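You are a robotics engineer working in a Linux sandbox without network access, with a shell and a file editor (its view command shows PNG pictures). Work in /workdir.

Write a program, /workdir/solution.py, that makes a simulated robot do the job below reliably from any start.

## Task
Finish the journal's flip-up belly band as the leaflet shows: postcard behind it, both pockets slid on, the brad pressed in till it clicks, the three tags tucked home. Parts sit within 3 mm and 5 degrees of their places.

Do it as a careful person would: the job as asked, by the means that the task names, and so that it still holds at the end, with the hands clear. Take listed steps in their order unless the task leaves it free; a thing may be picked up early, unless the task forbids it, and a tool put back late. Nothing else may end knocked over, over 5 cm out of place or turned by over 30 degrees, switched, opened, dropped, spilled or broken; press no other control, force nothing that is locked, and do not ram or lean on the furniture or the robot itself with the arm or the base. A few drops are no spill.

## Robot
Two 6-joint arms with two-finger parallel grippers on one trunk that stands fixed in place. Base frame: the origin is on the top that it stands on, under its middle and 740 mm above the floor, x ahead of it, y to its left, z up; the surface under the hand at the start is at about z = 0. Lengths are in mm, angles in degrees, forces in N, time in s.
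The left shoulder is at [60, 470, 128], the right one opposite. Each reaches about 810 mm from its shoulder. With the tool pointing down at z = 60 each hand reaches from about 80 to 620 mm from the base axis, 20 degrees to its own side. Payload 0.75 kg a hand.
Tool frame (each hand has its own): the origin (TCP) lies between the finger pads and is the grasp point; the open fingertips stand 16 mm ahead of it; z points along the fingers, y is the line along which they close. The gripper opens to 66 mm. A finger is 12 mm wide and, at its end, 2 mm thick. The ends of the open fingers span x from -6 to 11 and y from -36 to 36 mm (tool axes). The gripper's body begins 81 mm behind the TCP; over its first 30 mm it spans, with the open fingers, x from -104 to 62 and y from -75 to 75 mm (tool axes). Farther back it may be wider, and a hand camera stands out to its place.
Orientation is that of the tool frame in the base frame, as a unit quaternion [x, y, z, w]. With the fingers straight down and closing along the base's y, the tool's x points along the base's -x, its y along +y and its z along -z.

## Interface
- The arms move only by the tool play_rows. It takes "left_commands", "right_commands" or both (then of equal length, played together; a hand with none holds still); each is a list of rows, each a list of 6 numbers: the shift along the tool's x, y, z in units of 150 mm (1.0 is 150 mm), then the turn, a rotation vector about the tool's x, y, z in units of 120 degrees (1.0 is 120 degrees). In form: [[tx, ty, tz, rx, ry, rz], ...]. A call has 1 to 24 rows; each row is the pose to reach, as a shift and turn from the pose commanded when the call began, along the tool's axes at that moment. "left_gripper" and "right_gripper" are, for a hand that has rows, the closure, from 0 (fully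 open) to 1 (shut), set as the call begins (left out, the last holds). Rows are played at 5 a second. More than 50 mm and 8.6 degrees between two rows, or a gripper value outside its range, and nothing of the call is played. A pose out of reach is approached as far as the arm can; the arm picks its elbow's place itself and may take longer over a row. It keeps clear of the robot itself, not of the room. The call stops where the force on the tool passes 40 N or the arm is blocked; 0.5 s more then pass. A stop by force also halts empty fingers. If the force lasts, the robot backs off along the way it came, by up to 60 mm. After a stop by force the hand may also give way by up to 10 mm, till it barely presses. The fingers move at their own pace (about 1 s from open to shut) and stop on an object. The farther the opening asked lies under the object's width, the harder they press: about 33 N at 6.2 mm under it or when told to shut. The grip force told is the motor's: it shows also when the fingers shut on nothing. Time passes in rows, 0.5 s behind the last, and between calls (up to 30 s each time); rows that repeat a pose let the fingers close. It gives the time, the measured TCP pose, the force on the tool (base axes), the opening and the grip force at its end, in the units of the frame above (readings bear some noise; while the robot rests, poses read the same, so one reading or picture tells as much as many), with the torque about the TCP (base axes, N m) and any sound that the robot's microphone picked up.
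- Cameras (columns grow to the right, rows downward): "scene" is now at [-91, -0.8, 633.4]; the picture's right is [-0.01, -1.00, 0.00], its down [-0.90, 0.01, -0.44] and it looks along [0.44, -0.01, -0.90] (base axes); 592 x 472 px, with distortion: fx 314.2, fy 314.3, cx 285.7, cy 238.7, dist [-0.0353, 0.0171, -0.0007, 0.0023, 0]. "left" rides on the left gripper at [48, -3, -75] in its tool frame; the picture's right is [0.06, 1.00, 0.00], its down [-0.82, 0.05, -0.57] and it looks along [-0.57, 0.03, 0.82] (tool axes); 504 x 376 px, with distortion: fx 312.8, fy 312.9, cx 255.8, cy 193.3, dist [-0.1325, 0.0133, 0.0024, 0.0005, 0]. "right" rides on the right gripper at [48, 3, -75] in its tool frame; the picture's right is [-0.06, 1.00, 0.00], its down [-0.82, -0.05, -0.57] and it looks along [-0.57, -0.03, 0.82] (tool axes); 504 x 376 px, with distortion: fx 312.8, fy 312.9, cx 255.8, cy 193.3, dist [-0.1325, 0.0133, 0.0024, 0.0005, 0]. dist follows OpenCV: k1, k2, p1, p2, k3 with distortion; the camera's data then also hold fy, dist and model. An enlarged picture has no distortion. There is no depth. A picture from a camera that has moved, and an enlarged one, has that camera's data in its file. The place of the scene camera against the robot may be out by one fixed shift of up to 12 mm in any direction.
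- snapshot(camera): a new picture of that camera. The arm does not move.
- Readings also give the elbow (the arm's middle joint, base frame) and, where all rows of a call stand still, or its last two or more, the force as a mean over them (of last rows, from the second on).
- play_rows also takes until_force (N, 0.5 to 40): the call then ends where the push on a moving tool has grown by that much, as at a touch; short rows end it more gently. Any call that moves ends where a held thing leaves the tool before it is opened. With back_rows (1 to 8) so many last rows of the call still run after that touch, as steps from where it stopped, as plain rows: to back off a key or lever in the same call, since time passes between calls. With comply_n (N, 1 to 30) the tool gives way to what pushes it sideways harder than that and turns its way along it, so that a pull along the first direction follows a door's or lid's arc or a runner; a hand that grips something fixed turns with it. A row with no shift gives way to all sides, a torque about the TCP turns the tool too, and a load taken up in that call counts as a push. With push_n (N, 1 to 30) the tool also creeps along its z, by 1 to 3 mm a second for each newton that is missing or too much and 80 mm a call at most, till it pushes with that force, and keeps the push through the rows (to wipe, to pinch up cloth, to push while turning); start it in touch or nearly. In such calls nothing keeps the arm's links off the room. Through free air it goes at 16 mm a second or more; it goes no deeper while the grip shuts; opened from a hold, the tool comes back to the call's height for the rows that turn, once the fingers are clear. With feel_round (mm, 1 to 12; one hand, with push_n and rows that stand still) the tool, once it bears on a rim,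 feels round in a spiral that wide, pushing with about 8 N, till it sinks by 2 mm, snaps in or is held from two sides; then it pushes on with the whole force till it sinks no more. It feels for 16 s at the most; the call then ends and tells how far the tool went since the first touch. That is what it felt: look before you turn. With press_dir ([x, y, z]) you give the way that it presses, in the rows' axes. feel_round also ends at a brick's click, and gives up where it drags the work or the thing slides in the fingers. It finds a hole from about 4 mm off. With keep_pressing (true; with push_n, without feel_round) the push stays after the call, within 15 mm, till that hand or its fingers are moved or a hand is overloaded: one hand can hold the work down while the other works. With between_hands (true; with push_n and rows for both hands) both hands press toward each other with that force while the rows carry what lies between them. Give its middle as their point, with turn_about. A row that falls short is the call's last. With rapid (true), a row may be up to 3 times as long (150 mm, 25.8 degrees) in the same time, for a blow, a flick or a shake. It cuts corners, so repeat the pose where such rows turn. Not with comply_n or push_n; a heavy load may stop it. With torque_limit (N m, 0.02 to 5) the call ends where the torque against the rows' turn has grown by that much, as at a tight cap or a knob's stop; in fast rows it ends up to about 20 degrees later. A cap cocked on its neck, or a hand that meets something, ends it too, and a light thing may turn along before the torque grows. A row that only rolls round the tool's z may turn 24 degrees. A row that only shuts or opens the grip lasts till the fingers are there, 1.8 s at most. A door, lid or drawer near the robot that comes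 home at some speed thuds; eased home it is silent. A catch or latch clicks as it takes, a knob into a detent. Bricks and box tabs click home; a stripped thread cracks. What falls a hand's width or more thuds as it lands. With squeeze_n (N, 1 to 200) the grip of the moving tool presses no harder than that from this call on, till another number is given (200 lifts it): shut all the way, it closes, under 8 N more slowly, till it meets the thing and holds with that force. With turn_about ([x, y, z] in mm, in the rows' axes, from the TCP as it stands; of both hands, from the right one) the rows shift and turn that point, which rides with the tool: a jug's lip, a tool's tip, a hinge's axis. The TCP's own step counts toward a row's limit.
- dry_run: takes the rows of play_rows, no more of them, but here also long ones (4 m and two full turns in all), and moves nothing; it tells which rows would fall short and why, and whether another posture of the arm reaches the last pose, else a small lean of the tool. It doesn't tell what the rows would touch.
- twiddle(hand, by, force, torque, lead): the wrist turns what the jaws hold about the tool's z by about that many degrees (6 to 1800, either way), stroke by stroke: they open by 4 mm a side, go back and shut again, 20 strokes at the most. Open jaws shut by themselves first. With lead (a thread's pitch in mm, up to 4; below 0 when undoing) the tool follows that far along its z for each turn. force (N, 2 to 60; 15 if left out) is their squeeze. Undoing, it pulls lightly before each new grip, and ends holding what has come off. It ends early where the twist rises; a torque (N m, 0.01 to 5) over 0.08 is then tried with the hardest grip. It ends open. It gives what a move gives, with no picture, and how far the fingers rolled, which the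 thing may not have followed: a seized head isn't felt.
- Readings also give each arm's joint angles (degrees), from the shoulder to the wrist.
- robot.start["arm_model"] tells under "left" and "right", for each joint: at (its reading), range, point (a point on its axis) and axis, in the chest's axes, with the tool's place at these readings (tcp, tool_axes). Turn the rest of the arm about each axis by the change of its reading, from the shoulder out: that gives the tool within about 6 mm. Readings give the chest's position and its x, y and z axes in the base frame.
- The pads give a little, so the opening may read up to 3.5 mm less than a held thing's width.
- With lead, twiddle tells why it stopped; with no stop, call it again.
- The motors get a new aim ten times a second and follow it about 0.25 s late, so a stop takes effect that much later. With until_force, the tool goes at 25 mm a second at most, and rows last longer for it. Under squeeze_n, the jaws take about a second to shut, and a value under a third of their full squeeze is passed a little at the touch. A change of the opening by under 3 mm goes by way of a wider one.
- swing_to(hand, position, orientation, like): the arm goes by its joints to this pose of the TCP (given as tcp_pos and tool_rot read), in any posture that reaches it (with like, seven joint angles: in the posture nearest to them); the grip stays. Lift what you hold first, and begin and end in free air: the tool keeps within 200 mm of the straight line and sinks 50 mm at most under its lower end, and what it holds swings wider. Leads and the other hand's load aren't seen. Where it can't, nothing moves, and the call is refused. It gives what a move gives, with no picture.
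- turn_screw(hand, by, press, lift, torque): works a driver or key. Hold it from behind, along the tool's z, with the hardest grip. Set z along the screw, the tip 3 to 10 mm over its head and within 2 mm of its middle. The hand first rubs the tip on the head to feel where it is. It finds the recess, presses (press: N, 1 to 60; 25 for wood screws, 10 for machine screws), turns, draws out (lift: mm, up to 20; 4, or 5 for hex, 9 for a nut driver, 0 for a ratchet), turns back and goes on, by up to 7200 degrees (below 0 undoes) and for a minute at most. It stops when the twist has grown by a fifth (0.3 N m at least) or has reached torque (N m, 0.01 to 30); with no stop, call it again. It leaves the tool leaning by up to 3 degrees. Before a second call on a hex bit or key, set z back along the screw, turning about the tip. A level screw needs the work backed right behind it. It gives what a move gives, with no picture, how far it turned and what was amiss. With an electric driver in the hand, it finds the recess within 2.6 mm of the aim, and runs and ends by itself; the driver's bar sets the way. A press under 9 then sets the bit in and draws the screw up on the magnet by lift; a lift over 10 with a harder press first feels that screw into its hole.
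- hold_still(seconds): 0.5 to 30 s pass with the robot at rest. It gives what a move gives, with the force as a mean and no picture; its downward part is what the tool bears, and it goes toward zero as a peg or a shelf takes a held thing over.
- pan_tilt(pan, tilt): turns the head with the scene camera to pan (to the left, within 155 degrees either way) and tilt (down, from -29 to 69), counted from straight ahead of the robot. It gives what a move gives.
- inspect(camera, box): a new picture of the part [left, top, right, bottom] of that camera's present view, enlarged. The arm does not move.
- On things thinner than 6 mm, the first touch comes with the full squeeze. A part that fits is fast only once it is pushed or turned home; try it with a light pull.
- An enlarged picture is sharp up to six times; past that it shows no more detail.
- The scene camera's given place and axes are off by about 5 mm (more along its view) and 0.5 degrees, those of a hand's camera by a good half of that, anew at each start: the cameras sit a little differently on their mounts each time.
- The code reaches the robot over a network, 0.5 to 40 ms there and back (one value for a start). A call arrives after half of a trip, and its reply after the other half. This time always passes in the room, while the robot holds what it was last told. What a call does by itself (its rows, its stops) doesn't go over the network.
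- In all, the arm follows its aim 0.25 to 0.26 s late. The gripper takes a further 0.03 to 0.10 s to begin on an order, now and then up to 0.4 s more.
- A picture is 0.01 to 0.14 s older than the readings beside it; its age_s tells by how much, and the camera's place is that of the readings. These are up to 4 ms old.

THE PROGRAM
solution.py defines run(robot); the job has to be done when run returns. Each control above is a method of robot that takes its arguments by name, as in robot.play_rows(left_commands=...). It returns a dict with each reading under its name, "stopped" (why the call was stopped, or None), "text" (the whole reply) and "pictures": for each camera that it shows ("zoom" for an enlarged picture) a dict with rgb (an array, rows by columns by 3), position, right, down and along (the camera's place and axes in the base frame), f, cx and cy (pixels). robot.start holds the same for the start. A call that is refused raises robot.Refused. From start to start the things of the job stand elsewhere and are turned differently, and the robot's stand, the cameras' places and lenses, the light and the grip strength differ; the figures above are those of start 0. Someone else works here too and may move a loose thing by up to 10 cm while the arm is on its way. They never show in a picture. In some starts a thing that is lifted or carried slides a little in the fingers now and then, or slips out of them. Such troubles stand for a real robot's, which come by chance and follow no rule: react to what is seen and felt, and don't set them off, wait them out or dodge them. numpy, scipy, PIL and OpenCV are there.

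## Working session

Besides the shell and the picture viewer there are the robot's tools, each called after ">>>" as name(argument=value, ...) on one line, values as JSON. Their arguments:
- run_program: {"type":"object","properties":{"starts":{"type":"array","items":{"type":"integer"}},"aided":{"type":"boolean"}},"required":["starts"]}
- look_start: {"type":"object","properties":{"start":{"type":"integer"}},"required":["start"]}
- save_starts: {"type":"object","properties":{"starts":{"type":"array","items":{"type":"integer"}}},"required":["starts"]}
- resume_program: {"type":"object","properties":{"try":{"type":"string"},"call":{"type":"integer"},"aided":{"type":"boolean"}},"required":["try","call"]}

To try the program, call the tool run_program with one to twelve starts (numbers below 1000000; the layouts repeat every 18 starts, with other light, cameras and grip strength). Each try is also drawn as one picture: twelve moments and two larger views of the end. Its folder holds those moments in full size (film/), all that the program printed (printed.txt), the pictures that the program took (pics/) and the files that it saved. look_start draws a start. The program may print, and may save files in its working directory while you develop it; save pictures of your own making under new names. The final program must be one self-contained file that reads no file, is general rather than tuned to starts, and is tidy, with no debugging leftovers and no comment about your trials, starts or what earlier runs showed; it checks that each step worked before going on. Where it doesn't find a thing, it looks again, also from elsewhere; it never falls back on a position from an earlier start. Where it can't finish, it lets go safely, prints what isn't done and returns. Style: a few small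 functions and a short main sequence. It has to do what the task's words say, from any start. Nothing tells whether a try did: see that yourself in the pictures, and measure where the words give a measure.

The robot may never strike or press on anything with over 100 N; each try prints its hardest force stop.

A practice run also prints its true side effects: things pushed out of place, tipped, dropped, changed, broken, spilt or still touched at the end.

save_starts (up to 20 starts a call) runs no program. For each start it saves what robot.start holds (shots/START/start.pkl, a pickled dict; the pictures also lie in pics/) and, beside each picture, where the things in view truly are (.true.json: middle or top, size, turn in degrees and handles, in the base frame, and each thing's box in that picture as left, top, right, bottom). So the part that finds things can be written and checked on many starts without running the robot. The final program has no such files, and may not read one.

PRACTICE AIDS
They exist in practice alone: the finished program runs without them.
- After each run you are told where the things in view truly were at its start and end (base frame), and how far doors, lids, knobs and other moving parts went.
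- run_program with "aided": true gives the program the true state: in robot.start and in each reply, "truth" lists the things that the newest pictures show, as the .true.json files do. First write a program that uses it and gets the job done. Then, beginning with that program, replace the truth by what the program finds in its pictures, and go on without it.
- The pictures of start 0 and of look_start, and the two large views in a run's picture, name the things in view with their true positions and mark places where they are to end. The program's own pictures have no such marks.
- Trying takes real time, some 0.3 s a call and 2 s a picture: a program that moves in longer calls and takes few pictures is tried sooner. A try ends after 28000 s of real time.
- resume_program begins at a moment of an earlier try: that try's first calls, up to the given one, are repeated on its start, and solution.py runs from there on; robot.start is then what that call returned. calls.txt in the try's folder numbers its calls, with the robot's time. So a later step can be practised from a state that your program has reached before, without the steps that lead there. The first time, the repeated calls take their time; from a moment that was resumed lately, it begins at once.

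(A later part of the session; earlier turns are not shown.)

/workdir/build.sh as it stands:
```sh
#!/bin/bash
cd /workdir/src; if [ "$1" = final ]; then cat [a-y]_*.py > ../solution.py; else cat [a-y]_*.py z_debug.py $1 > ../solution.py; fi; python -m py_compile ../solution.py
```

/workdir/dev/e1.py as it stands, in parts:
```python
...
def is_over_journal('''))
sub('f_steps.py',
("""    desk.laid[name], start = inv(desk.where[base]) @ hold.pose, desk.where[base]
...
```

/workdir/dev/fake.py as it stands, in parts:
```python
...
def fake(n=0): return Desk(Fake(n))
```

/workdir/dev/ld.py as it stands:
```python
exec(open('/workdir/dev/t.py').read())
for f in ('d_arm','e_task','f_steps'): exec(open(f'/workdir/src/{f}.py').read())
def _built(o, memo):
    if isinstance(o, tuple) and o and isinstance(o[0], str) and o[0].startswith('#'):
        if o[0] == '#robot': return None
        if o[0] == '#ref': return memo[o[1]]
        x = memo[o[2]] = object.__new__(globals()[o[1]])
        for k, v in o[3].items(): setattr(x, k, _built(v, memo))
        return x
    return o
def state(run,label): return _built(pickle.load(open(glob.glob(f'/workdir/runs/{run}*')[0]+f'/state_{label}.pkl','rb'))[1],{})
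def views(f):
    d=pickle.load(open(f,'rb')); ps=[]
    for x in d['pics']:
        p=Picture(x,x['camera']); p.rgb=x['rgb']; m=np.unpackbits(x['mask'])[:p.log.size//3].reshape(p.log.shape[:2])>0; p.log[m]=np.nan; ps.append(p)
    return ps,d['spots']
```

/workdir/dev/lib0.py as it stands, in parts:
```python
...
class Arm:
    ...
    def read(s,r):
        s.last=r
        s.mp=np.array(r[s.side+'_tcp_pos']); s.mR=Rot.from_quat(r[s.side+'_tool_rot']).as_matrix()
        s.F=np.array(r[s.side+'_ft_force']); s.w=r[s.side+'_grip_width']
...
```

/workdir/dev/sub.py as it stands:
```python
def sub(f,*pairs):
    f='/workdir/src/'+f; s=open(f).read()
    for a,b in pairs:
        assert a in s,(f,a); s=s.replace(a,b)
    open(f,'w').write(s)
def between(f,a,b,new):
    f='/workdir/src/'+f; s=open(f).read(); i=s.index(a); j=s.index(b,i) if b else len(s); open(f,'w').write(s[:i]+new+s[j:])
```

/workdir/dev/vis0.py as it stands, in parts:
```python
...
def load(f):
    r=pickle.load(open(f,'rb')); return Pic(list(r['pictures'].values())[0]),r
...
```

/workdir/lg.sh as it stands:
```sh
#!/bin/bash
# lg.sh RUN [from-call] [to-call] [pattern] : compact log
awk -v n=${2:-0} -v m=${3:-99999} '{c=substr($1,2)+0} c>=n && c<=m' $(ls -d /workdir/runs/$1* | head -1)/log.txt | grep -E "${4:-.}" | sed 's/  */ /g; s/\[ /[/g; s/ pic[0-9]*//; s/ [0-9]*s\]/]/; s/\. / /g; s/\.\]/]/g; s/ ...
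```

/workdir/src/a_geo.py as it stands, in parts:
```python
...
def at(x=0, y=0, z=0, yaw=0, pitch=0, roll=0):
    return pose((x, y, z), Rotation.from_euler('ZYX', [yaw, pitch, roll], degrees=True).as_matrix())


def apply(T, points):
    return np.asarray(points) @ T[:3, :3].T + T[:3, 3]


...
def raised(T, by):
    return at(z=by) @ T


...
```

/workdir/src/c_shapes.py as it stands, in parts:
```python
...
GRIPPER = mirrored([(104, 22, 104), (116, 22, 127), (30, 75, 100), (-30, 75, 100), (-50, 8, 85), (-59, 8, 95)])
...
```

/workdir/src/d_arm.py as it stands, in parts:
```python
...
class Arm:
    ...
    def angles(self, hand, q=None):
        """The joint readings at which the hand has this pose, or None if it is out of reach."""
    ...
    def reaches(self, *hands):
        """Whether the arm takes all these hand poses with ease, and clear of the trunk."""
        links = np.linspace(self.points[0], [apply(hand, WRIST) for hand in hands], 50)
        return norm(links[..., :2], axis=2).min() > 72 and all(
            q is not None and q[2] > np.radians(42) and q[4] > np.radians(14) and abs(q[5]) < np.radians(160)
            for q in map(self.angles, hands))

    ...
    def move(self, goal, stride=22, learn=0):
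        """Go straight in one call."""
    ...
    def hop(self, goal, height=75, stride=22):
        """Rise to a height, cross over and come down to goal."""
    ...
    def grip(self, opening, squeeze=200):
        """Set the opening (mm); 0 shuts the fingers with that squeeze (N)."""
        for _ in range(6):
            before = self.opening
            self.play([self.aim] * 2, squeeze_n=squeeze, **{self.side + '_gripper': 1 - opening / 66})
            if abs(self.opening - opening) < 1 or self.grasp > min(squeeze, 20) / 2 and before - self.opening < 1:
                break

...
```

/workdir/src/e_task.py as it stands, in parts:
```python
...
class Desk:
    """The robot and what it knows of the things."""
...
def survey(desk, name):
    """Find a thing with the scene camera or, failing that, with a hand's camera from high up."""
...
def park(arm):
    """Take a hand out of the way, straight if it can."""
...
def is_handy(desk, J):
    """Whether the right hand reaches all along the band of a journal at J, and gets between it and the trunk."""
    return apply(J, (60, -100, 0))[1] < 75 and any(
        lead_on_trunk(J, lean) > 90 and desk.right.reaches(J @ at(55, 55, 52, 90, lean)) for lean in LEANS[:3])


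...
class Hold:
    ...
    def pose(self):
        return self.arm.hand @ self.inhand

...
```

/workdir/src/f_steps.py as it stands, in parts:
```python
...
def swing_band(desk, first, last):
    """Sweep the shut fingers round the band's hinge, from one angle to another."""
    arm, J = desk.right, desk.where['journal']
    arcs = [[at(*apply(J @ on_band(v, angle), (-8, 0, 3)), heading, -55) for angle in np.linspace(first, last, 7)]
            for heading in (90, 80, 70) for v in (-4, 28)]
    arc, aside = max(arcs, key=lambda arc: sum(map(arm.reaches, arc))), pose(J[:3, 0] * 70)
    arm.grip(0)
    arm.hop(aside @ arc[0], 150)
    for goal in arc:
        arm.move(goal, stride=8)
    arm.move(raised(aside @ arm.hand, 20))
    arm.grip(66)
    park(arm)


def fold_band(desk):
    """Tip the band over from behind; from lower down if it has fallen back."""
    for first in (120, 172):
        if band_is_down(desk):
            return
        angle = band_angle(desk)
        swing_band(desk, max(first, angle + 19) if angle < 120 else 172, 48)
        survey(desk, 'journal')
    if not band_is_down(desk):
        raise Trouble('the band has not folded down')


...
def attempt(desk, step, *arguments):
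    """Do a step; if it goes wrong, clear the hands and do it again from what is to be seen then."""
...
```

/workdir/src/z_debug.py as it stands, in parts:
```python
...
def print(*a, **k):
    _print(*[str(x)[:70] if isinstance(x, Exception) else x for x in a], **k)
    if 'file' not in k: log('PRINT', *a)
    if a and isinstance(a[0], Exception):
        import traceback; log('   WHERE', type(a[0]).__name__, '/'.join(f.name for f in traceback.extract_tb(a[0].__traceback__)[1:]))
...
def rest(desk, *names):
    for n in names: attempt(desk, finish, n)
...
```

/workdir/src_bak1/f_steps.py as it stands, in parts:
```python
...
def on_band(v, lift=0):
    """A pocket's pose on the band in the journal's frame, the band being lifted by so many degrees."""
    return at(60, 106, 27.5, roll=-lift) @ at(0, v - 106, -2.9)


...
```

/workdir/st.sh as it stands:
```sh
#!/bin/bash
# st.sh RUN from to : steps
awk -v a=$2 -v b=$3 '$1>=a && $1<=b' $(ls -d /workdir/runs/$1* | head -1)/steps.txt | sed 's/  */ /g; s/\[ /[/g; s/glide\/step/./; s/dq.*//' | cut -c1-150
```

>>> run_program(starts=[241,250,253,244,247,249], aided=true)

```text
start 241: the program ran to its end; ended at 553 s after 446 calls; force stops 0; side effects: none; picture: runs/066_start241/film.png
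truly, at the start (base frame, mm): open journal middle [223.0, 71.0, 14.0], turned -95.0 degrees; fern postcard middle [168.0, -175.0, 20.0], turned -90.0 degrees; rose pocket middle [330.0, -145.0, 20.0], turned -90.0 degrees; blue pocket middle [250.0, -145.0, 20.0], turned -90.0 degrees; kraft button tag middle [344.0, -250.0, 20.0], turned -90.0 degrees; striped button tag middle [286.0, -250.0, 20.0], turned -90.0 degrees; dotted button tag middle [228.0, -250.0, 20.0], turned -90.0 degrees; brass brad middle [142.0, -238.0, 19.0], turned 175.0 degrees; belly band middle [335.0, 1.0, 132.0], turned to 97.0 degrees (shut 0.0, open 150.0); ephemera board middle [250.0, -205.0, 10.0], turned -90.0 degrees; belly band leaflet middle [504.0, 215.0, 133.0], turned -90.0 degrees
truly, at the end (base frame, mm): open journal middle [249.0, 68.0, 14.0], turned -95.0 degrees; fern postcard middle [250.0, 8.0, 27.0], turned -95.0 degrees; rose pocket middle [330.0, -145.0, 20.0], turned -90.0 degrees; blue pocket middle [250.0, -145.0, 20.0], turned -90.0 degrees; kraft button tag middle [344.0, -250.0, 20.0], turned -90.0 degrees; striped button tag middle [286.0, -250.0, 20.0], turned -90.0 degrees; dotted button tag middle [228.0, -250.0, 20.0], turned -90.0 degrees; brass brad middle [150.0, 17.0, 29.0], turned 121.0 degrees; pink toddler t-shirt middle [288.0, 555.0, 23.0]; ephemera board middle [250.0, -205.0, 10.0], turned -90.0 degrees; belly band leaflet middle [504.0, 215.0, 133.0], turned -90.0 degrees
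truly, parts that move: belly band turns from 0 (shut) to 150 (open) degrees: 97 at the start, -0 to 98.2 on the way, -0 at the end
PLANT brad at [ 105. -128.]
PLANT brad at [112. -61.]
END fern -0.3,1.2,0,0; rose -; blue -; brass -0.6,-0.2,0,0; kraft -; striped -; dotted - calls 445

start 250: the program ran to its end; ended at 1706 s after 1059 calls; force stops 0; side effects: none; picture: runs/066_start250/film.png
truly, at the start (base frame, mm): open journal middle [225.0, 76.0, 14.0], turned -106.0 degrees; fern postcard middle [178.0, -186.0, 20.0], turned -87.0 degrees; rose pocket middle [338.0, -147.0, 20.0], turned -87.0 degrees; blue pocket middle [258.0, -151.0, 20.0], turned -87.0 degrees; kraft button tag middle [358.0, -251.0, 20.0], turned -87.0 degrees; striped button tag middle [300.0, -254.0, 20.0], turned -87.0 degrees; dotted button tag middle [244.0, -256.0, 20.0], turned -84.0 degrees; brass brad middle [220.0, -297.0, 19.0], turned -138.0 degrees; belly band middle [322.0, -13.0, 132.0], turned to 97.0 degrees (shut 0.0, open 150.0); ephemera board middle [262.0, -211.0, 10.0], turned -87.0 degrees; belly band leaflet middle [514.0, 260.0, 133.0], turned -87.0 degrees
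truly, at the end (base frame, mm): open journal middle [256.0, 64.0, 14.0], turned -106.0 degrees; fern postcard middle [244.0, 5.0, 27.0], turned -106.0 degrees; rose pocket middle [338.0, -147.0, 20.0], turned -87.0 degrees; blue pocket middle [258.0, -151.0, 20.0], turned -87.0 degrees; kraft button tag middle [358.0, -251.0, 20.0], turned -87.0 degrees; striped button tag middle [300.0, -254.0, 20.0], turned -87.0 degrees; dotted button tag middle [244.0, -256.0, 20.0], turned -84.0 degrees; pink toddler t-shirt middle [288.0, 555.0, 23.0]; ephemera board middle [262.0, -211.0, 10.0], turned -87.0 degrees; belly band leaflet middle [514.0, 260.0, 133.0], turned -87.0 degrees
truly, parts that move: belly band turns from 0 (shut) to 150 (open) degrees: 97 at the start, -0 to 101.6 on the way, -0 at the end
PLANT brad at [  94. -125.]
PLANT brad at [135. -93.]
the brad is not to be seen
the brad is not to be seen
the brad is not to be seen
the brad is not to be seen
the brad is not to be seen
the brad is not to be seen
the brad is not to be seen
the brad is not to be seen
the brad is not to be seen
the brad is not to be seen
FAILED
END fern 0.0,-0.3,0,0; rose -; blue -; brass -; kraft -; striped -; dotted - calls 1058

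start 253: the program ran to its end; ended at 600 s after 469 calls; force stops 0; side effects: none; picture: runs/066_start253/film.png
truly, at the start (base frame, mm): open journal middle [245.0, 65.0, 14.0], turned -91.0 degrees; fern postcard middle [168.0, -175.0, 20.0], turned -90.0 degrees; rose pocket middle [330.0, -145.0, 20.0], turned -90.0 degrees; blue pocket middle [250.0, -145.0, 20.0], turned -90.0 degrees; kraft button tag middle [344.0, -250.0, 20.0], turned -90.0 degrees; striped button tag middle [286.0, -250.0, 20.0], turned -90.0 degrees; dotted button tag middle [228.0, -250.0, 20.0], turned -90.0 degrees; brass brad middle [157.0, -275.0, 20.0], turned -90.0 degrees; belly band middle [361.0, 4.0, 132.0], turned to 97.0 degrees (shut 0.0, open 150.0); belly band leaflet middle [507.0, 172.0, 133.0], turned -91.0 degrees; ephemera board middle [250.0, -205.0, 10.0], turned -90.0 degrees
truly, at the end (base frame, mm): open journal middle [253.0, 94.0, 14.0], turned -89.0 degrees; fern postcard middle [259.0, 34.0, 27.0], turned -89.0 degrees; rose pocket middle [331.0, -143.0, 20.0], turned -91.0 degrees; blue pocket middle [251.0, -142.0, 20.0], turned -91.0 degrees; kraft button tag middle [344.0, -248.0, 20.0], turned -91.0 degrees; striped button tag middle [286.0, -247.0, 20.0], turned -91.0 degrees; dotted button tag middle [228.0, -246.0, 20.0], turned -91.0 degrees; brass brad middle [160.0, 33.0, 29.0], turned -123.0 degrees; pink toddler t-shirt middle [288.0, 555.0, 23.0]; ephemera board middle [250.0, -202.0, 10.0], turned -91.0 degrees; belly band leaflet middle [542.0, 206.0, 133.0], turned -87.0 degrees; belly band middle [253.0, 34.0, 28.0], turned to -0.0 degrees (shut 0.0, open 150.0)
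truly, parts that move: belly band turns from 0 (shut) to 150 (open) degrees: 97 at the start, -0 to 145.3 on the way, -0 at the end
PLANT brad at [  59. -123.]
PLANT brad at [129. -54.]
the right arm was stopped (stopped in row 2 (right hand): the held thi
END fern 0.1,-0.0,0,0; rose -; blue -; brass -0.6,-0.1,0,0; kraft -; striped -; dotted - calls 468

start 244: the program ran to its end; ended at 456 s after 361 calls; force stops 0; side effects: none; picture: runs/066_start244/film.png
truly, at the start (base frame, mm): open journal middle [217.0, 77.0, 14.0], turned -98.0 degrees; fern postcard middle [168.0, -175.0, 20.0], turned -90.0 degrees; rose pocket middle [330.0, -145.0, 20.0], turned -90.0 degrees; blue pocket middle [250.0, -145.0, 20.0], turned -90.0 degrees; kraft button tag middle [344.0, -250.0, 20.0], turned -90.0 degrees; striped button tag middle [286.0, -250.0, 20.0], turned -90.0 degrees; dotted button tag middle [228.0, -250.0, 20.0], turned -90.0 degrees; brass brad middle [182.0, -258.0, 19.0], turned 65.0 degrees; belly band middle [324.0, 2.0, 132.0], turned to 97.0 degrees (shut 0.0, open 150.0); belly band leaflet middle [500.0, 240.0, 133.0], turned -82.0 degrees; ephemera board middle [250.0, -205.0, 10.0], turned -90.0 degrees
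truly, at the end (base frame, mm): open journal middle [253.0, 70.0, 14.0], turned -98.0 degrees; fern postcard middle [248.0, 9.0, 27.0], turned -98.0 degrees; rose pocket middle [330.0, -145.0, 20.0], turned -90.0 degrees; blue pocket middle [250.0, -145.0, 20.0], turned -90.0 degrees; kraft button tag middle [344.0, -250.0, 20.0], turned -90.0 degrees; striped button tag middle [286.0, -250.0, 20.0], turned -90.0 degrees; dotted button tag middle [228.0, -250.0, 20.0], turned -90.0 degrees; brass brad middle [151.0, 24.0, 29.0], turned 138.0 degrees; pink toddler t-shirt middle [288.0, 556.0, 23.0]; ephemera board middle [250.0, -205.0, 10.0], turned -90.0 degrees; belly band leaflet middle [500.0, 240.0, 133.0], turned -82.0 degrees
truly, parts that move: belly band turns from 0 (shut) to 150 (open) degrees: 97 at the start, -0 to 100.7 on the way, -0 at the end
PLANT brad at [  54. -120.]
PLANT brad at [130. -99.]
END fern 1.1,-1.5,0,0; rose -; blue -; brass -0.3,-0.6,0,0; kraft -; striped -; dotted - calls 360

start 247: the program ran to its end; ended at 450 s after 361 calls; force stops 0; side effects: none; picture: runs/066_start247/film.png
truly, at the start (base frame, mm): open journal middle [221.0, 95.0, 14.0], turned -82.0 degrees; fern postcard middle [169.0, -157.0, 20.0], turned -95.0 degrees; rose pocket middle [333.0, -140.0, 20.0], turned -95.0 degrees; blue pocket middle [253.0, -133.0, 20.0], turned -95.0 degrees; kraft button tag middle [338.0, -246.0, 20.0], turned -95.0 degrees; striped button tag middle [281.0, -241.0, 20.0], turned -95.0 degrees; dotted button tag middle [223.0, -236.0, 20.0], turned -95.0 degrees; brass brad middle [150.0, -255.0, 20.0], turned -95.0 degrees; belly band middle [345.0, 50.0, 132.0], turned to 97.0 degrees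 (shut 0.0, open 150.0); ephemera board middle [248.0, -193.0, 10.0], turned -95.0 degrees; belly band leaflet middle [514.0, 176.0, 133.0], turned -94.0 degrees
truly, at the end (base frame, mm): open journal middle [241.0, 83.0, 14.0], turned -82.0 degrees; fern postcard middle [254.0, 24.0, 27.0], turned -82.0 degrees; rose pocket middle [333.0, -140.0, 20.0], turned -95.0 degrees; blue pocket middle [253.0, -133.0, 20.0], turned -95.0 degrees; kraft button tag middle [339.0, -246.0, 20.0], turned -95.0 degrees; striped button tag middle [281.0, -241.0, 20.0], turned -95.0 degrees; dotted button tag middle [223.0, -236.0, 20.0], turned -95.0 degrees; brass brad middle [156.0, 11.0, 29.0], turned 49.0 degrees; pink toddler t-shirt middle [288.0, 556.0, 23.0]; ephemera board middle [248.0, -193.0, 10.0], turned -95.0 degrees; belly band leaflet middle [514.0, 176.0, 133.0], turned -94.0 degrees
truly, parts that move: belly band turns from 0 (shut) to 150 (open) degrees: 97 at the start, -0 to 104.3 on the way, -0 at the end
PLANT brad at [ 100. -113.]
PLANT brad at [114. -46.]
END fern 0.2,-0.3,0,0; rose -; blue -; brass -0.5,-0.2,0,0; kraft -; striped -; dotted - calls 360

start 249: the program ran to its end; ended at 450 s after 392 calls; force stops 0; side effects: none; picture: runs/066_start249/film.png
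truly, at the start (base frame, mm): open journal middle [277.0, 91.0, 14.0], turned -78.0 degrees; fern postcard middle [240.0, -165.0, 20.0], turned -94.0 degrees; rose pocket middle [404.0, -147.0, 20.0], turned -94.0 degrees; blue pocket middle [324.0, -141.0, 20.0], turned -94.0 degrees; kraft button tag middle [410.0, -253.0, 20.0], turned -94.0 degrees; striped button tag middle [352.0, -248.0, 20.0], turned -94.0 degrees; dotted button tag middle [295.0, -244.0, 20.0], turned -94.0 degrees; brass brad middle [222.0, -264.0, 20.0], turned -94.0 degrees; belly band middle [403.0, 56.0, 132.0], turned to 97.0 degrees (shut 0.0, open 150.0); belly band leaflet middle [559.0, 196.0, 133.0], turned -96.0 degrees; ephemera board middle [320.0, -201.0, 10.0], turned -94.0 degrees
truly, at the end (base frame, mm): open journal middle [276.0, 90.0, 14.0], turned -78.0 degrees; fern postcard middle [294.0, 33.0, 27.0], turned -78.0 degrees; rose pocket middle [404.0, -147.0, 20.0], turned -94.0 degrees; blue pocket middle [324.0, -141.0, 20.0], turned -94.0 degrees; kraft button tag middle [410.0, -253.0, 20.0], turned -94.0 degrees; striped button tag middle [352.0, -248.0, 20.0], turned -94.0 degrees; dotted button tag middle [295.0, -244.0, 20.0], turned -94.0 degrees; brass brad middle [197.0, 12.0, 29.0], turned 79.0 degrees; pink toddler t-shirt middle [338.0, 555.0, 23.0]; ephemera board middle [320.0, -201.0, 10.0], turned -94.0 degrees
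truly, parts that move: belly band turns from 0 (shut) to 150 (open) degrees: 97 at the start, -0 to 97 on the way, -0 at the end
PLANT brad at [ 105. -118.]
PLANT brad at [113. -42.]
END fern -0.5,0.8,0,0; rose -; blue -; brass -0.1,0.5,0,0; kraft -; striped -; dotted - calls 391
```

```bash
cd /workdir; ./lg.sh 066_start253 0 300 'PRINT|WHERE|ANGLE|CHECK|true (belly|open|eph)' | head -50; echo; ./lg.sh 066_start250 0 480 'PRINT|WHERE|BRAD|PLAN|true (brass)' | head -40
```

```text
[24] CHECKPOINT get_ready
[38] CHECKPOINT left
[52] CHECKPOINT right
[58] true open journal [223.0, 134.0, 14.0] -91.0 0 [0.0, 28.0]
[58] true belly band [390.0, 71.0, 111.0] 127.5
[62] true open journal [214.0, 160.0, 14.0] -91.0 0 [0.0, 28.0]
[62] true belly band [403.0, 97.0, 88.0] 144.7
[74] true open journal [213.0, 95.0, 14.0] -90.0 0 [0.0, 28.0]
[74] true belly band [403.0, 36.0, 89.0] 144.1
[86] true open journal [253.0, 93.0, 14.0] -90.0 0 [0.0, 28.0]
[91] ANGLE 128.5 true 144.1 31232321333223333332222234342333344444564657
[94] true belly band [431.0, 34.0, 103.0] 134.4
[139] CHECKPOINT postcard
[143] ANGLE 128.5 true 134.4 21443433133323344332333223333333344444454227
[157] true open journal [253.0, 94.0, 14.0] -89.0 0 [0.0, 28.0]
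[157] true belly band leaflet [542.0, 206.0, 133.0] -87.0 0 [0.0, 265.0]
[157] true belly band [253.0, 34.0, 28.0] -0.0
[159] CHECKPOINT band
[202] PRINT PLANT brad at [59 -123]
[202] WHERE Trouble finish/press_brad/_ca3

[152] BRAD 2 sup 0.75 (array([219.5, -294.4, 16.3]), 180, -5)
[152] PLAN right take [219 -295 15 45 32 -0] put [180 -183 22 -42 -48 -0] tilt 100
[171] true brass brad [220.0, -297.0, 42.0] -138.0 179 [31.0, 52.0]
[175] true brass brad [178.0, -183.0, 33.0] 119.0 100 [23.0, 43.0]
[184] true brass brad [176.0, -182.0, 23.0] 68.0 92 [14.0, 32.0]
[198] BRAD 2 sup 0.91 (array([178.7, -181.6, 24.2]), 92, -41)
[198] PLAN right take [180 -182 23 139 -48 -0] put [148 36 33 -61 44 0] tilt 0
[221] true brass brad [176.0, -183.0, 46.0] 65.0 92 [37.0, 56.0]
[226] PRINT PLANT brad at [94 -125]
[226] WHERE Trouble finish/press_brad/_ca3
[229] true brass brad [97.0, 11.0, 8.0] 63.0 92 [-3.0, 19.0]
[244] BRAD 2 sup 0.92 (array([94.1, 16.5, 8.3]), 92, 157)
[244] PLAN right take [92 17 6 -23 20 -0] put [181 -184 21 138 22 0] tilt 90
[264] true brass brad [97.0, 11.0, 29.0] 63.0 91 [18.0, 40.0]
[269] true brass brad [176.0, -183.0, 33.0] -124.0 87 [21.0, 44.0]
[278] true brass brad [177.0, -183.0, 23.0] -134.0 92 [12.0, 34.0]
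[292] BRAD 2 sup 0.93 (array([180 , -182.2, 24.4]), 91, -41)
[292] PLAN right take [181 -183 23 139 -48 0] put [148 36 34 -61 43 0] tilt 0
[311] true brass brad [177.0, -183.0, 46.0] -134.0 92 [35.0, 57.0]
[316] PRINT PLANT brad at [135 -93]
[316] WHERE Trouble finish/press_brad/_ca3
[319] true brass brad [15.0, -49.0, 8.0] -3.0 92 [-2.0, 18.0]
[336] BRAD 2 sup 0.32 (array([134.7, -10.1, -10 ]), 90, -18)
[350] BRAD 2 sup 0.33 (array([232.4, -49.2, 36.1]), 110, -57)
[364] BRAD 2 sup 0.31 (array([282.5, -587 , 2.5]), 69, -8)
[377] BRAD 2 sup 0.42 (array([222 , -25.5, -13.5]), 49, -144)
[389] BRAD 2 sup 0.33 (array([162.8, 47.1, 16.3]), 12, 92)
[392] PRINT the brad is not to be seen
[392] WHERE Trouble finish/press_brad/pick_up_brad/find_brad
[410] BRAD 2 sup 0.32 (array([131.7, -15.8, -2 ]), 94, 164)
[424] BRAD 2 sup 0.36 (array([211 , -41.5, 24.5]), 91, 165)
[438] BRAD 2 sup 0.31 (array([284.1, -586.5, 3.4]), 69, -8)
[451] BRAD 2 sup 0.36 (array([239.1, -50.2, 30.7]), 18, 163)
[463] BRAD 2 sup 0.34 (array([162.4, 48.8, 15 ]), 6, 124)
[466] PRINT the brad is not to be seen
[466] WHERE Trouble finish/press_brad/pick_up_brad/find_brad
```

View /workdir/runs/066_start250/film.png

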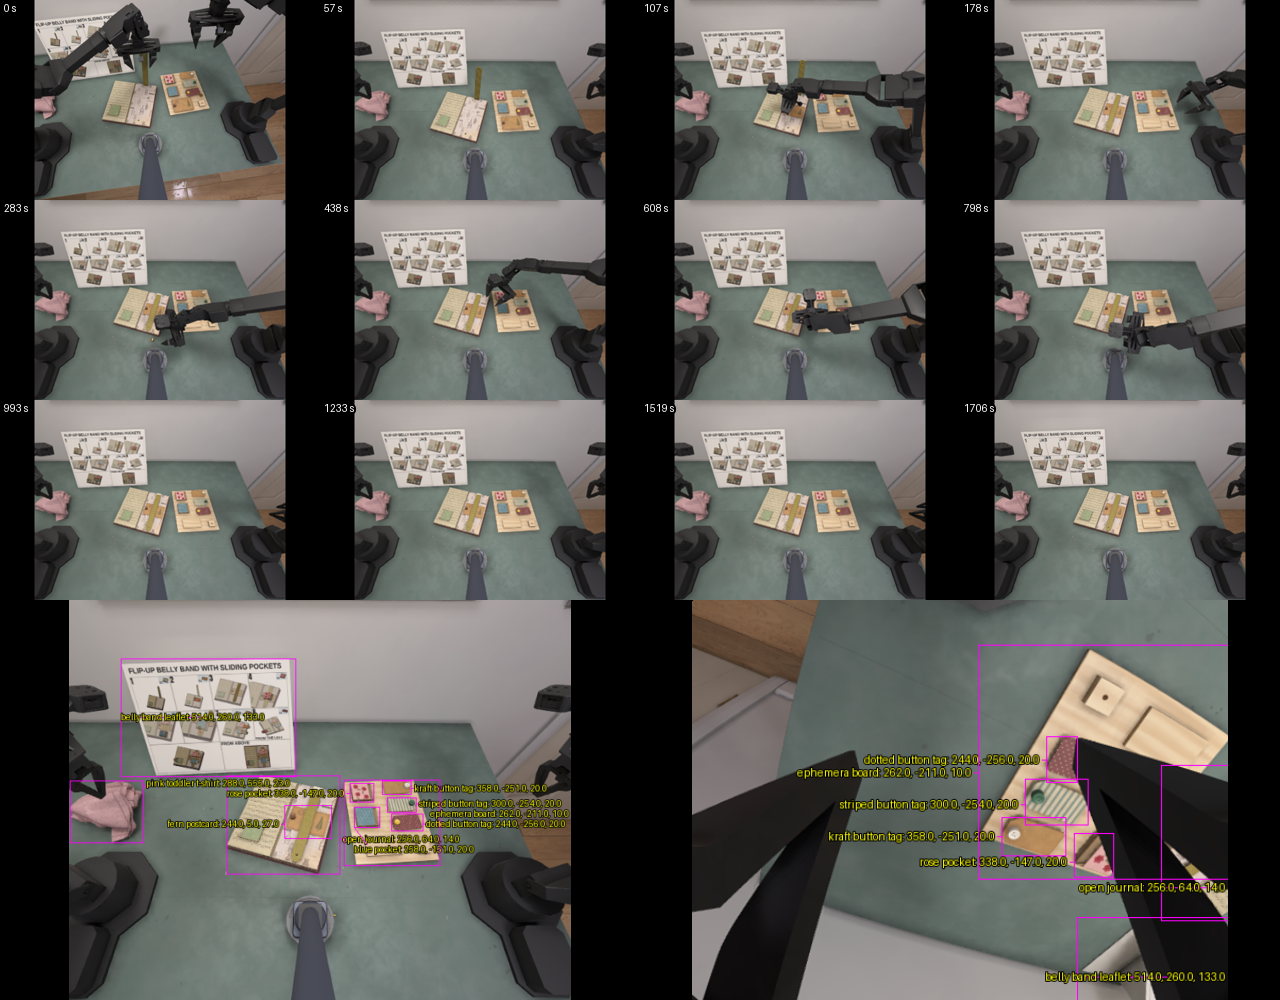

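```bash
cd /workdir; ./st.sh 066_start253 140 157; python - <<'E'
import json,glob
for n in range(18):
    t=json.load(open(glob.glob(f'/workdir/shots/{n}/pics/*scene*.true.json')[0]))
    t={x['name']:x for x in (t if isinstance(t,list) else t.get('things',t))}
    L=t.get('belly band leaflet'); J=t.get('open journal')
    print(n, L and (L['centre'],L['size'],L['yaw']), J and (J['centre'],J['yaw']))
E
cat dev/sw.py dev/fake.py; ls runs/066_start253/film
```

```text
144 r swing_band/grip at [189.7 -428.5 250.4 30.1 -0.6 0.6] w 0.3 g 22 F [0.7 -0.5 -0.9]
145 r hop/move at [467.1 -18.3 151.7 89.8 -55.2 -0.4] w 0.3 g 22 F [-5.3 -2.9 -0.3]
146 r hop/move at [466.4 -16.7 46.8 89.5 -55.7 0.2] w 0.3 g 21 F [-0.7 1. 2. ]
147 r swing_band/move at [464.1 52.3 45.4 90.3 -55. -0.4] w 0.3 g 22 F [-7.6 -8.1 3.9]
148 r swing_band/move at [454.1 51.7 78.2 90. -54.9 -0.6] w 0.3 g 22 F [5.4 4.4 -2.4]
149 r swing_band/move at [428.2 51.3 108.6 90.1 -54.8 -0.2] w 0.3 g 22 F [5.7 3.3 -1.5]
150 r swing_band/move at [394.2 51.6 129.7 90.5 -54.9 -0.7] w 0.3 g 22 F [3.7 3. -1.4]
151 r swing_band/move at [355.1 50.3 135.3 90.2 -54.7 -0.6] w 0.3 g 22 F [4.5 3.8 -0.9]
152 r swing_band/move at [316.5 49.4 127.4 90.4 -54.7 -0.5] w 0.3 g 22 F [3.6 4.2 -1.5]
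153 r swing_band/move at [282. 48.6 106.3 90.3 -54.8 -0.5] w 0.3 g 22 F [3.4 4.1 -1. ]
154 r swing_band/move at [283.9 -21.7 124.1 89.8 -54.5 -0.4] w 0.3 g 23 F [2.6 3.1 -2.5]
155 r swing_band/grip at [283.7 -22.5 124.6 90.4 -54.5 -0.9] w 65.9 g 0 F [3. 2.9 -1.4]
156 r park/move at [190. -427.8 249.1 30.5 -0.5 0.9] w 65.9 g 0 F [1.3 0.4 -2.8]
0 ([571.0, 194.0, 133.0], [420.0, 193.0, 265.0], -93.0) ([281.0, 88.0, 14.0], -102.0)
1 ([507.0, 172.0, 133.0], [420.0, 193.0, 265.0], -91.0) ([245.0, 65.0, 14.0], -91.0)
2 ([522.0, 237.0, 133.0], [420.0, 193.0, 265.0], -88.0) ([214.0, 77.0, 14.0], -106.0)
3 ([554.0, 190.0, 133.0], [420.0, 193.0, 265.0], -90.0) ([274.0, 80.0, 14.0], -85.0)
4 ([501.0, 211.0, 133.0], [420.0, 193.0, 265.0], -93.0) ([248.0, 86.0, 14.0], -93.0)
5 ([502.0, 242.0, 133.0], [420.0, 193.0, 265.0], -88.0) ([219.0, 80.0, 14.0], -98.0)
6 ([498.0, 220.0, 133.0], [420.0, 193.0, 265.0], -91.0) ([245.0, 72.0, 14.0], -99.0)
7 ([504.0, 215.0, 133.0], [420.0, 193.0, 265.0], -90.0) ([223.0, 71.0, 14.0], -95.0)
8 ([525.0, 260.0, 133.0], [420.0, 193.0, 265.0], -90.0) ([247.0, 94.0, 14.0], -61.0)
9 ([519.0, 190.0, 133.0], [420.0, 193.0, 265.0], -86.0) ([237.0, 58.0, 14.0], -97.0)
10 ([500.0, 240.0, 133.0], [420.0, 193.0, 265.0], -82.0) ([217.0, 77.0, 14.0], -98.0)
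11 ([519.0, 227.0, 133.0], [420.0, 193.0, 265.0], -92.0) ([234.0, 56.0, 14.0], -85.0)
12 ([537.0, 211.0, 133.0], [420.0, 193.0, 265.0], -85.0) ([284.0, 76.0, 14.0], -93.0)
13 ([514.0, 176.0, 133.0], [420.0, 193.0, 265.0], -94.0) ([221.0, 95.0, 14.0], -82.0)
14 ([503.0, 237.0, 133.0], [420.0, 193.0, 265.0], -92.0) ([219.0, 95.0, 14.0], -102.0)
15 ([559.0, 196.0, 133.0], [420.0, 193.0, 265.0], -96.0) ([277.0, 91.0, 14.0], -78.0)
16 ([514.0, 260.0, 133.0], [420.0, 193.0, 265.0], -87.0) ([225.0, 76.0, 14.0], -106.0)
17 ([574.0, 213.0, 133.0], [420.0, 193.0, 265.0], -90.0) ([273.0, 76.0, 14.0], -84.0)
exec(open('/workdir/dev/fake.py').read())
desk=fake(8); arm=desk.right
def ok(H): return 'R' if arm.reaches(H) else 'r' if arm.angles(H) is not None else '.'
for x,y,yaw in ((273,110,-63),(247,94,-61),(284,76,-93),(277,91,-78),(330,100,-90),(250,70,-106)):
    J=at(x,y,0,yaw); print(x,y,yaw,is_handy(desk,J))
    for first in (120,151,172):
        for v in (-4,30):
            pts=[apply(J @ on_band(0, a), (-8, v, 3)) for a in np.linspace(first,48,4)]
            out=[]
            for heading in (90,80,70,60,50):
                arc=[at(*p,heading,-55) for p in pts]; A=pose(J[:3,0]*70)@arc[0]
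                out.append(ok(raised(A,150-A[2,3]))+ok(A)+' '+''.join(map(ok,arc)))
            print('  ',first,v,pts[0].round(),' | '.join(out))
exec(open('/workdir/dev/ld.py').read())
class Fake:
    Refused=RuntimeError
    def __init__(s,n): s.start=pickle.load(open(f'/workdir/shots/{n}/start.pkl','rb'))
def fake(n=0): return Desk(Fake(n))
00_0s.png
01_21s.png
02_58s.png
03_88s.png
04_116s.png
05_145s.png
06_207s.png
07_258s.png
08_324s.png
09_405s.png
10_561s.png
11_600s.png
```

View /workdir/runs/066_start253/film.png

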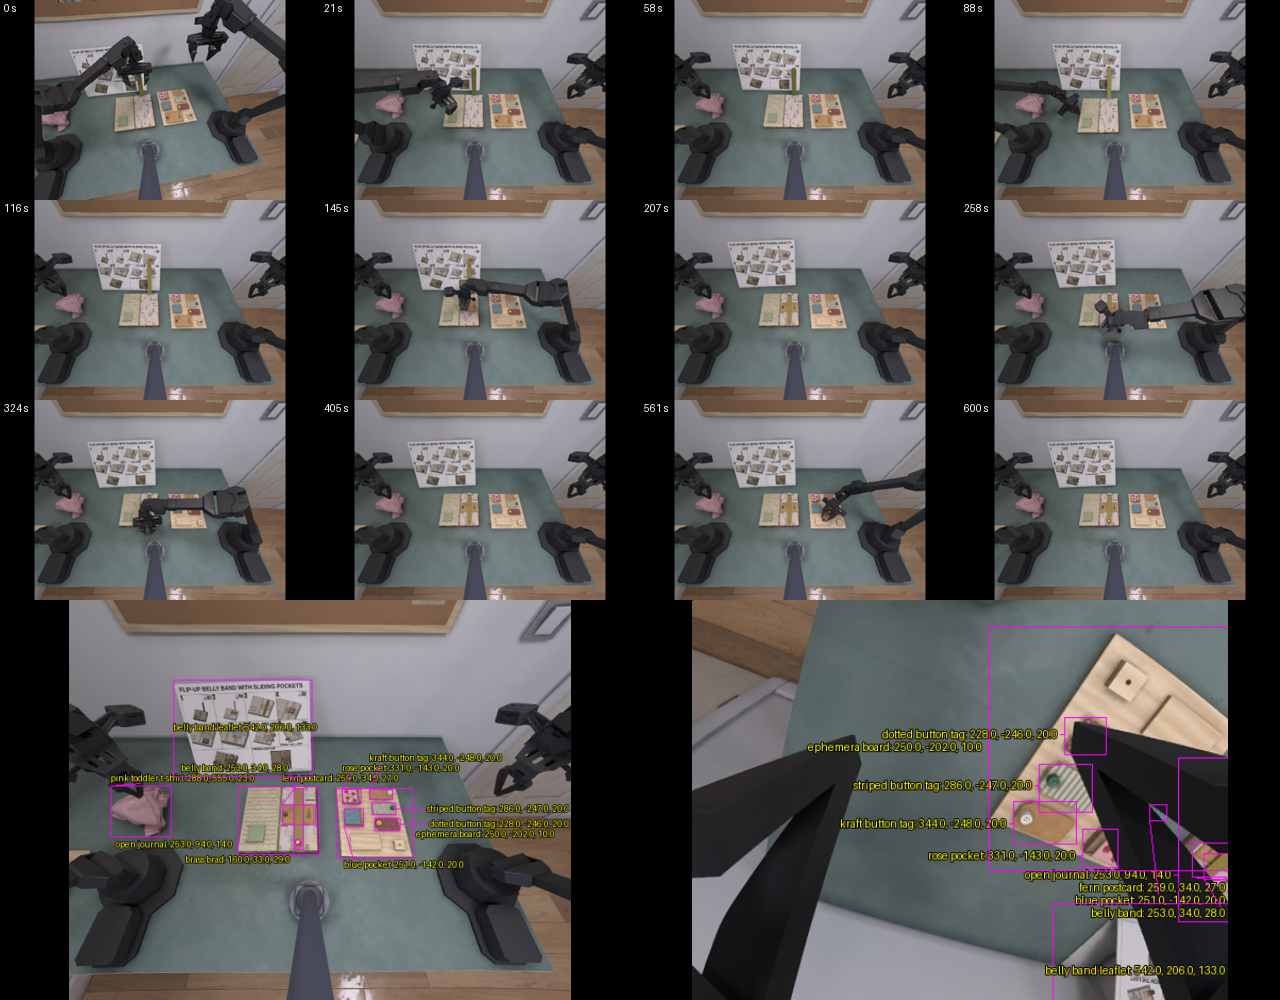

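```bash
cd /workdir; find runs -name 'fit*.pkl' -delete; python - <<'E'
exec(open('/workdir/dev/sub.py').read())
sub('f_steps.py',
('''from one angle to another."""
    arm, J = desk.right, desk.where['journal']
''','''from one angle to another;
    from far back they stay close to the hinge, so as to keep off the leaflet."""
    arm, J = desk.right, desk.where['journal']
    ways = itertools.product((70, 80, 60), [50]) if first > 130 else itertools.product((90, 80, 70), (-4, 28))
'''),
("for heading in (90, 80, 70) for v in (-4, 28)]","for heading, v in ways]"),
("if angle < 120 else 172","if angle < 110 else 172"))
E
cat > src/x8.py <<'E'

def _run(robot):
    desk = Desk(robot)
    attempt(desk, get_ready); attempt(desk, calibrate, desk.left); attempt(desk, calibrate, desk.right)
    attempt(desk, make_room)
    arm, J = desk.right, desk.where['journal']
    last = 140 if J[0, 3] > 268 else 122
    arc = [at(*apply(J @ on_band(40, a), (-8, 0, 3)), 80, -55) for a in np.linspace(60, last, 7)]
    aside = pose(J[:3, 0] * 70); arm.grip(0); arm.hop(aside @ arc[0], 150)
    for g in arc: arm.move(g, stride=8)
    arm.move(raised(aside @ arm.hand, 20)); arm.grip(66); park(arm)
    survey(desk, 'journal'); print('PLANTED', _truth['belly band'][3], _truth['belly band leaflet'][:2], _truth['open journal'][:2])
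    rest(desk, 'band')
E
./build.sh x8.py; python - <<'E'
exec(open('/workdir/dev/fake.py').read())
desk=fake(8); arm=desk.right
def ok(H): return 'R' if arm.reaches(H) else 'r' if arm.angles(H) is not None else '.'
for x,y,yaw in ((273,110,-63),(247,94,-61),(284,76,-93),(277,91,-78),(330,100,-90),(250,70,-106),(253,94,-90)):
    J=at(x,y,0,yaw)
    pts=[apply(J @ on_band(50, a), (-8, 0, 3)) for a in np.linspace(172,48,7)]
    out=[]
    for heading in (70,80,60):
        arc=[at(*p,heading,-55) for p in pts]; A=pose(J[:3,0]*70)@arc[0]
        out.append(ok(raised(A,150-A[2,3]))+ok(A)+' '+''.join(map(ok,arc))+f' {apply(arc[0],GRIPPER)[:,2].min():.0f} {apply(arc[0],GRIPPER)[:,0].max():.0f}')
    print(x,y,yaw,is_handy(desk,J),pts[0].round(),' | '.join(out))
E
```

```text
273 110 -63 True [440. 137.  35.] RR RRRRRrr 41 489 | RR RRRRRRR 41 503 | Rr rrrrrrr 41 473
247 94 -61 False [413. 127.  35.] RR RRRrrrr 41 462 | RR RRRRRRR 41 476 | Rr rrrrrrr 41 446
284 76 -93 True [443.  16.  35.] RR RRRRRRr 41 491 | RR RRRRRRR 41 505 | RR rrrrrrr 41 475
277 91 -78 False [446.  74.  35.] RR RRRRRrr 41 494 | RR RRRRRRR 41 508 | Rr rrrrrrr 41 478
330 100 -90 False [491.  48.  35.] RR RRRRRRR 41 540 | RR RRRRRRR 41 554 | RR rrrrrrr 41 524
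250 70 -106 False [391. -24.  35.] RR RRRRrrr 41 439 | RR RRRRRRR 41 454 | rR rrrrrrr 41 423
253 94 -90 False [414.  42.  35.] RR RRRrrrr 41 463 | RR RRRRRRR 41 477 | Rr rrrrrrr 41 447
```

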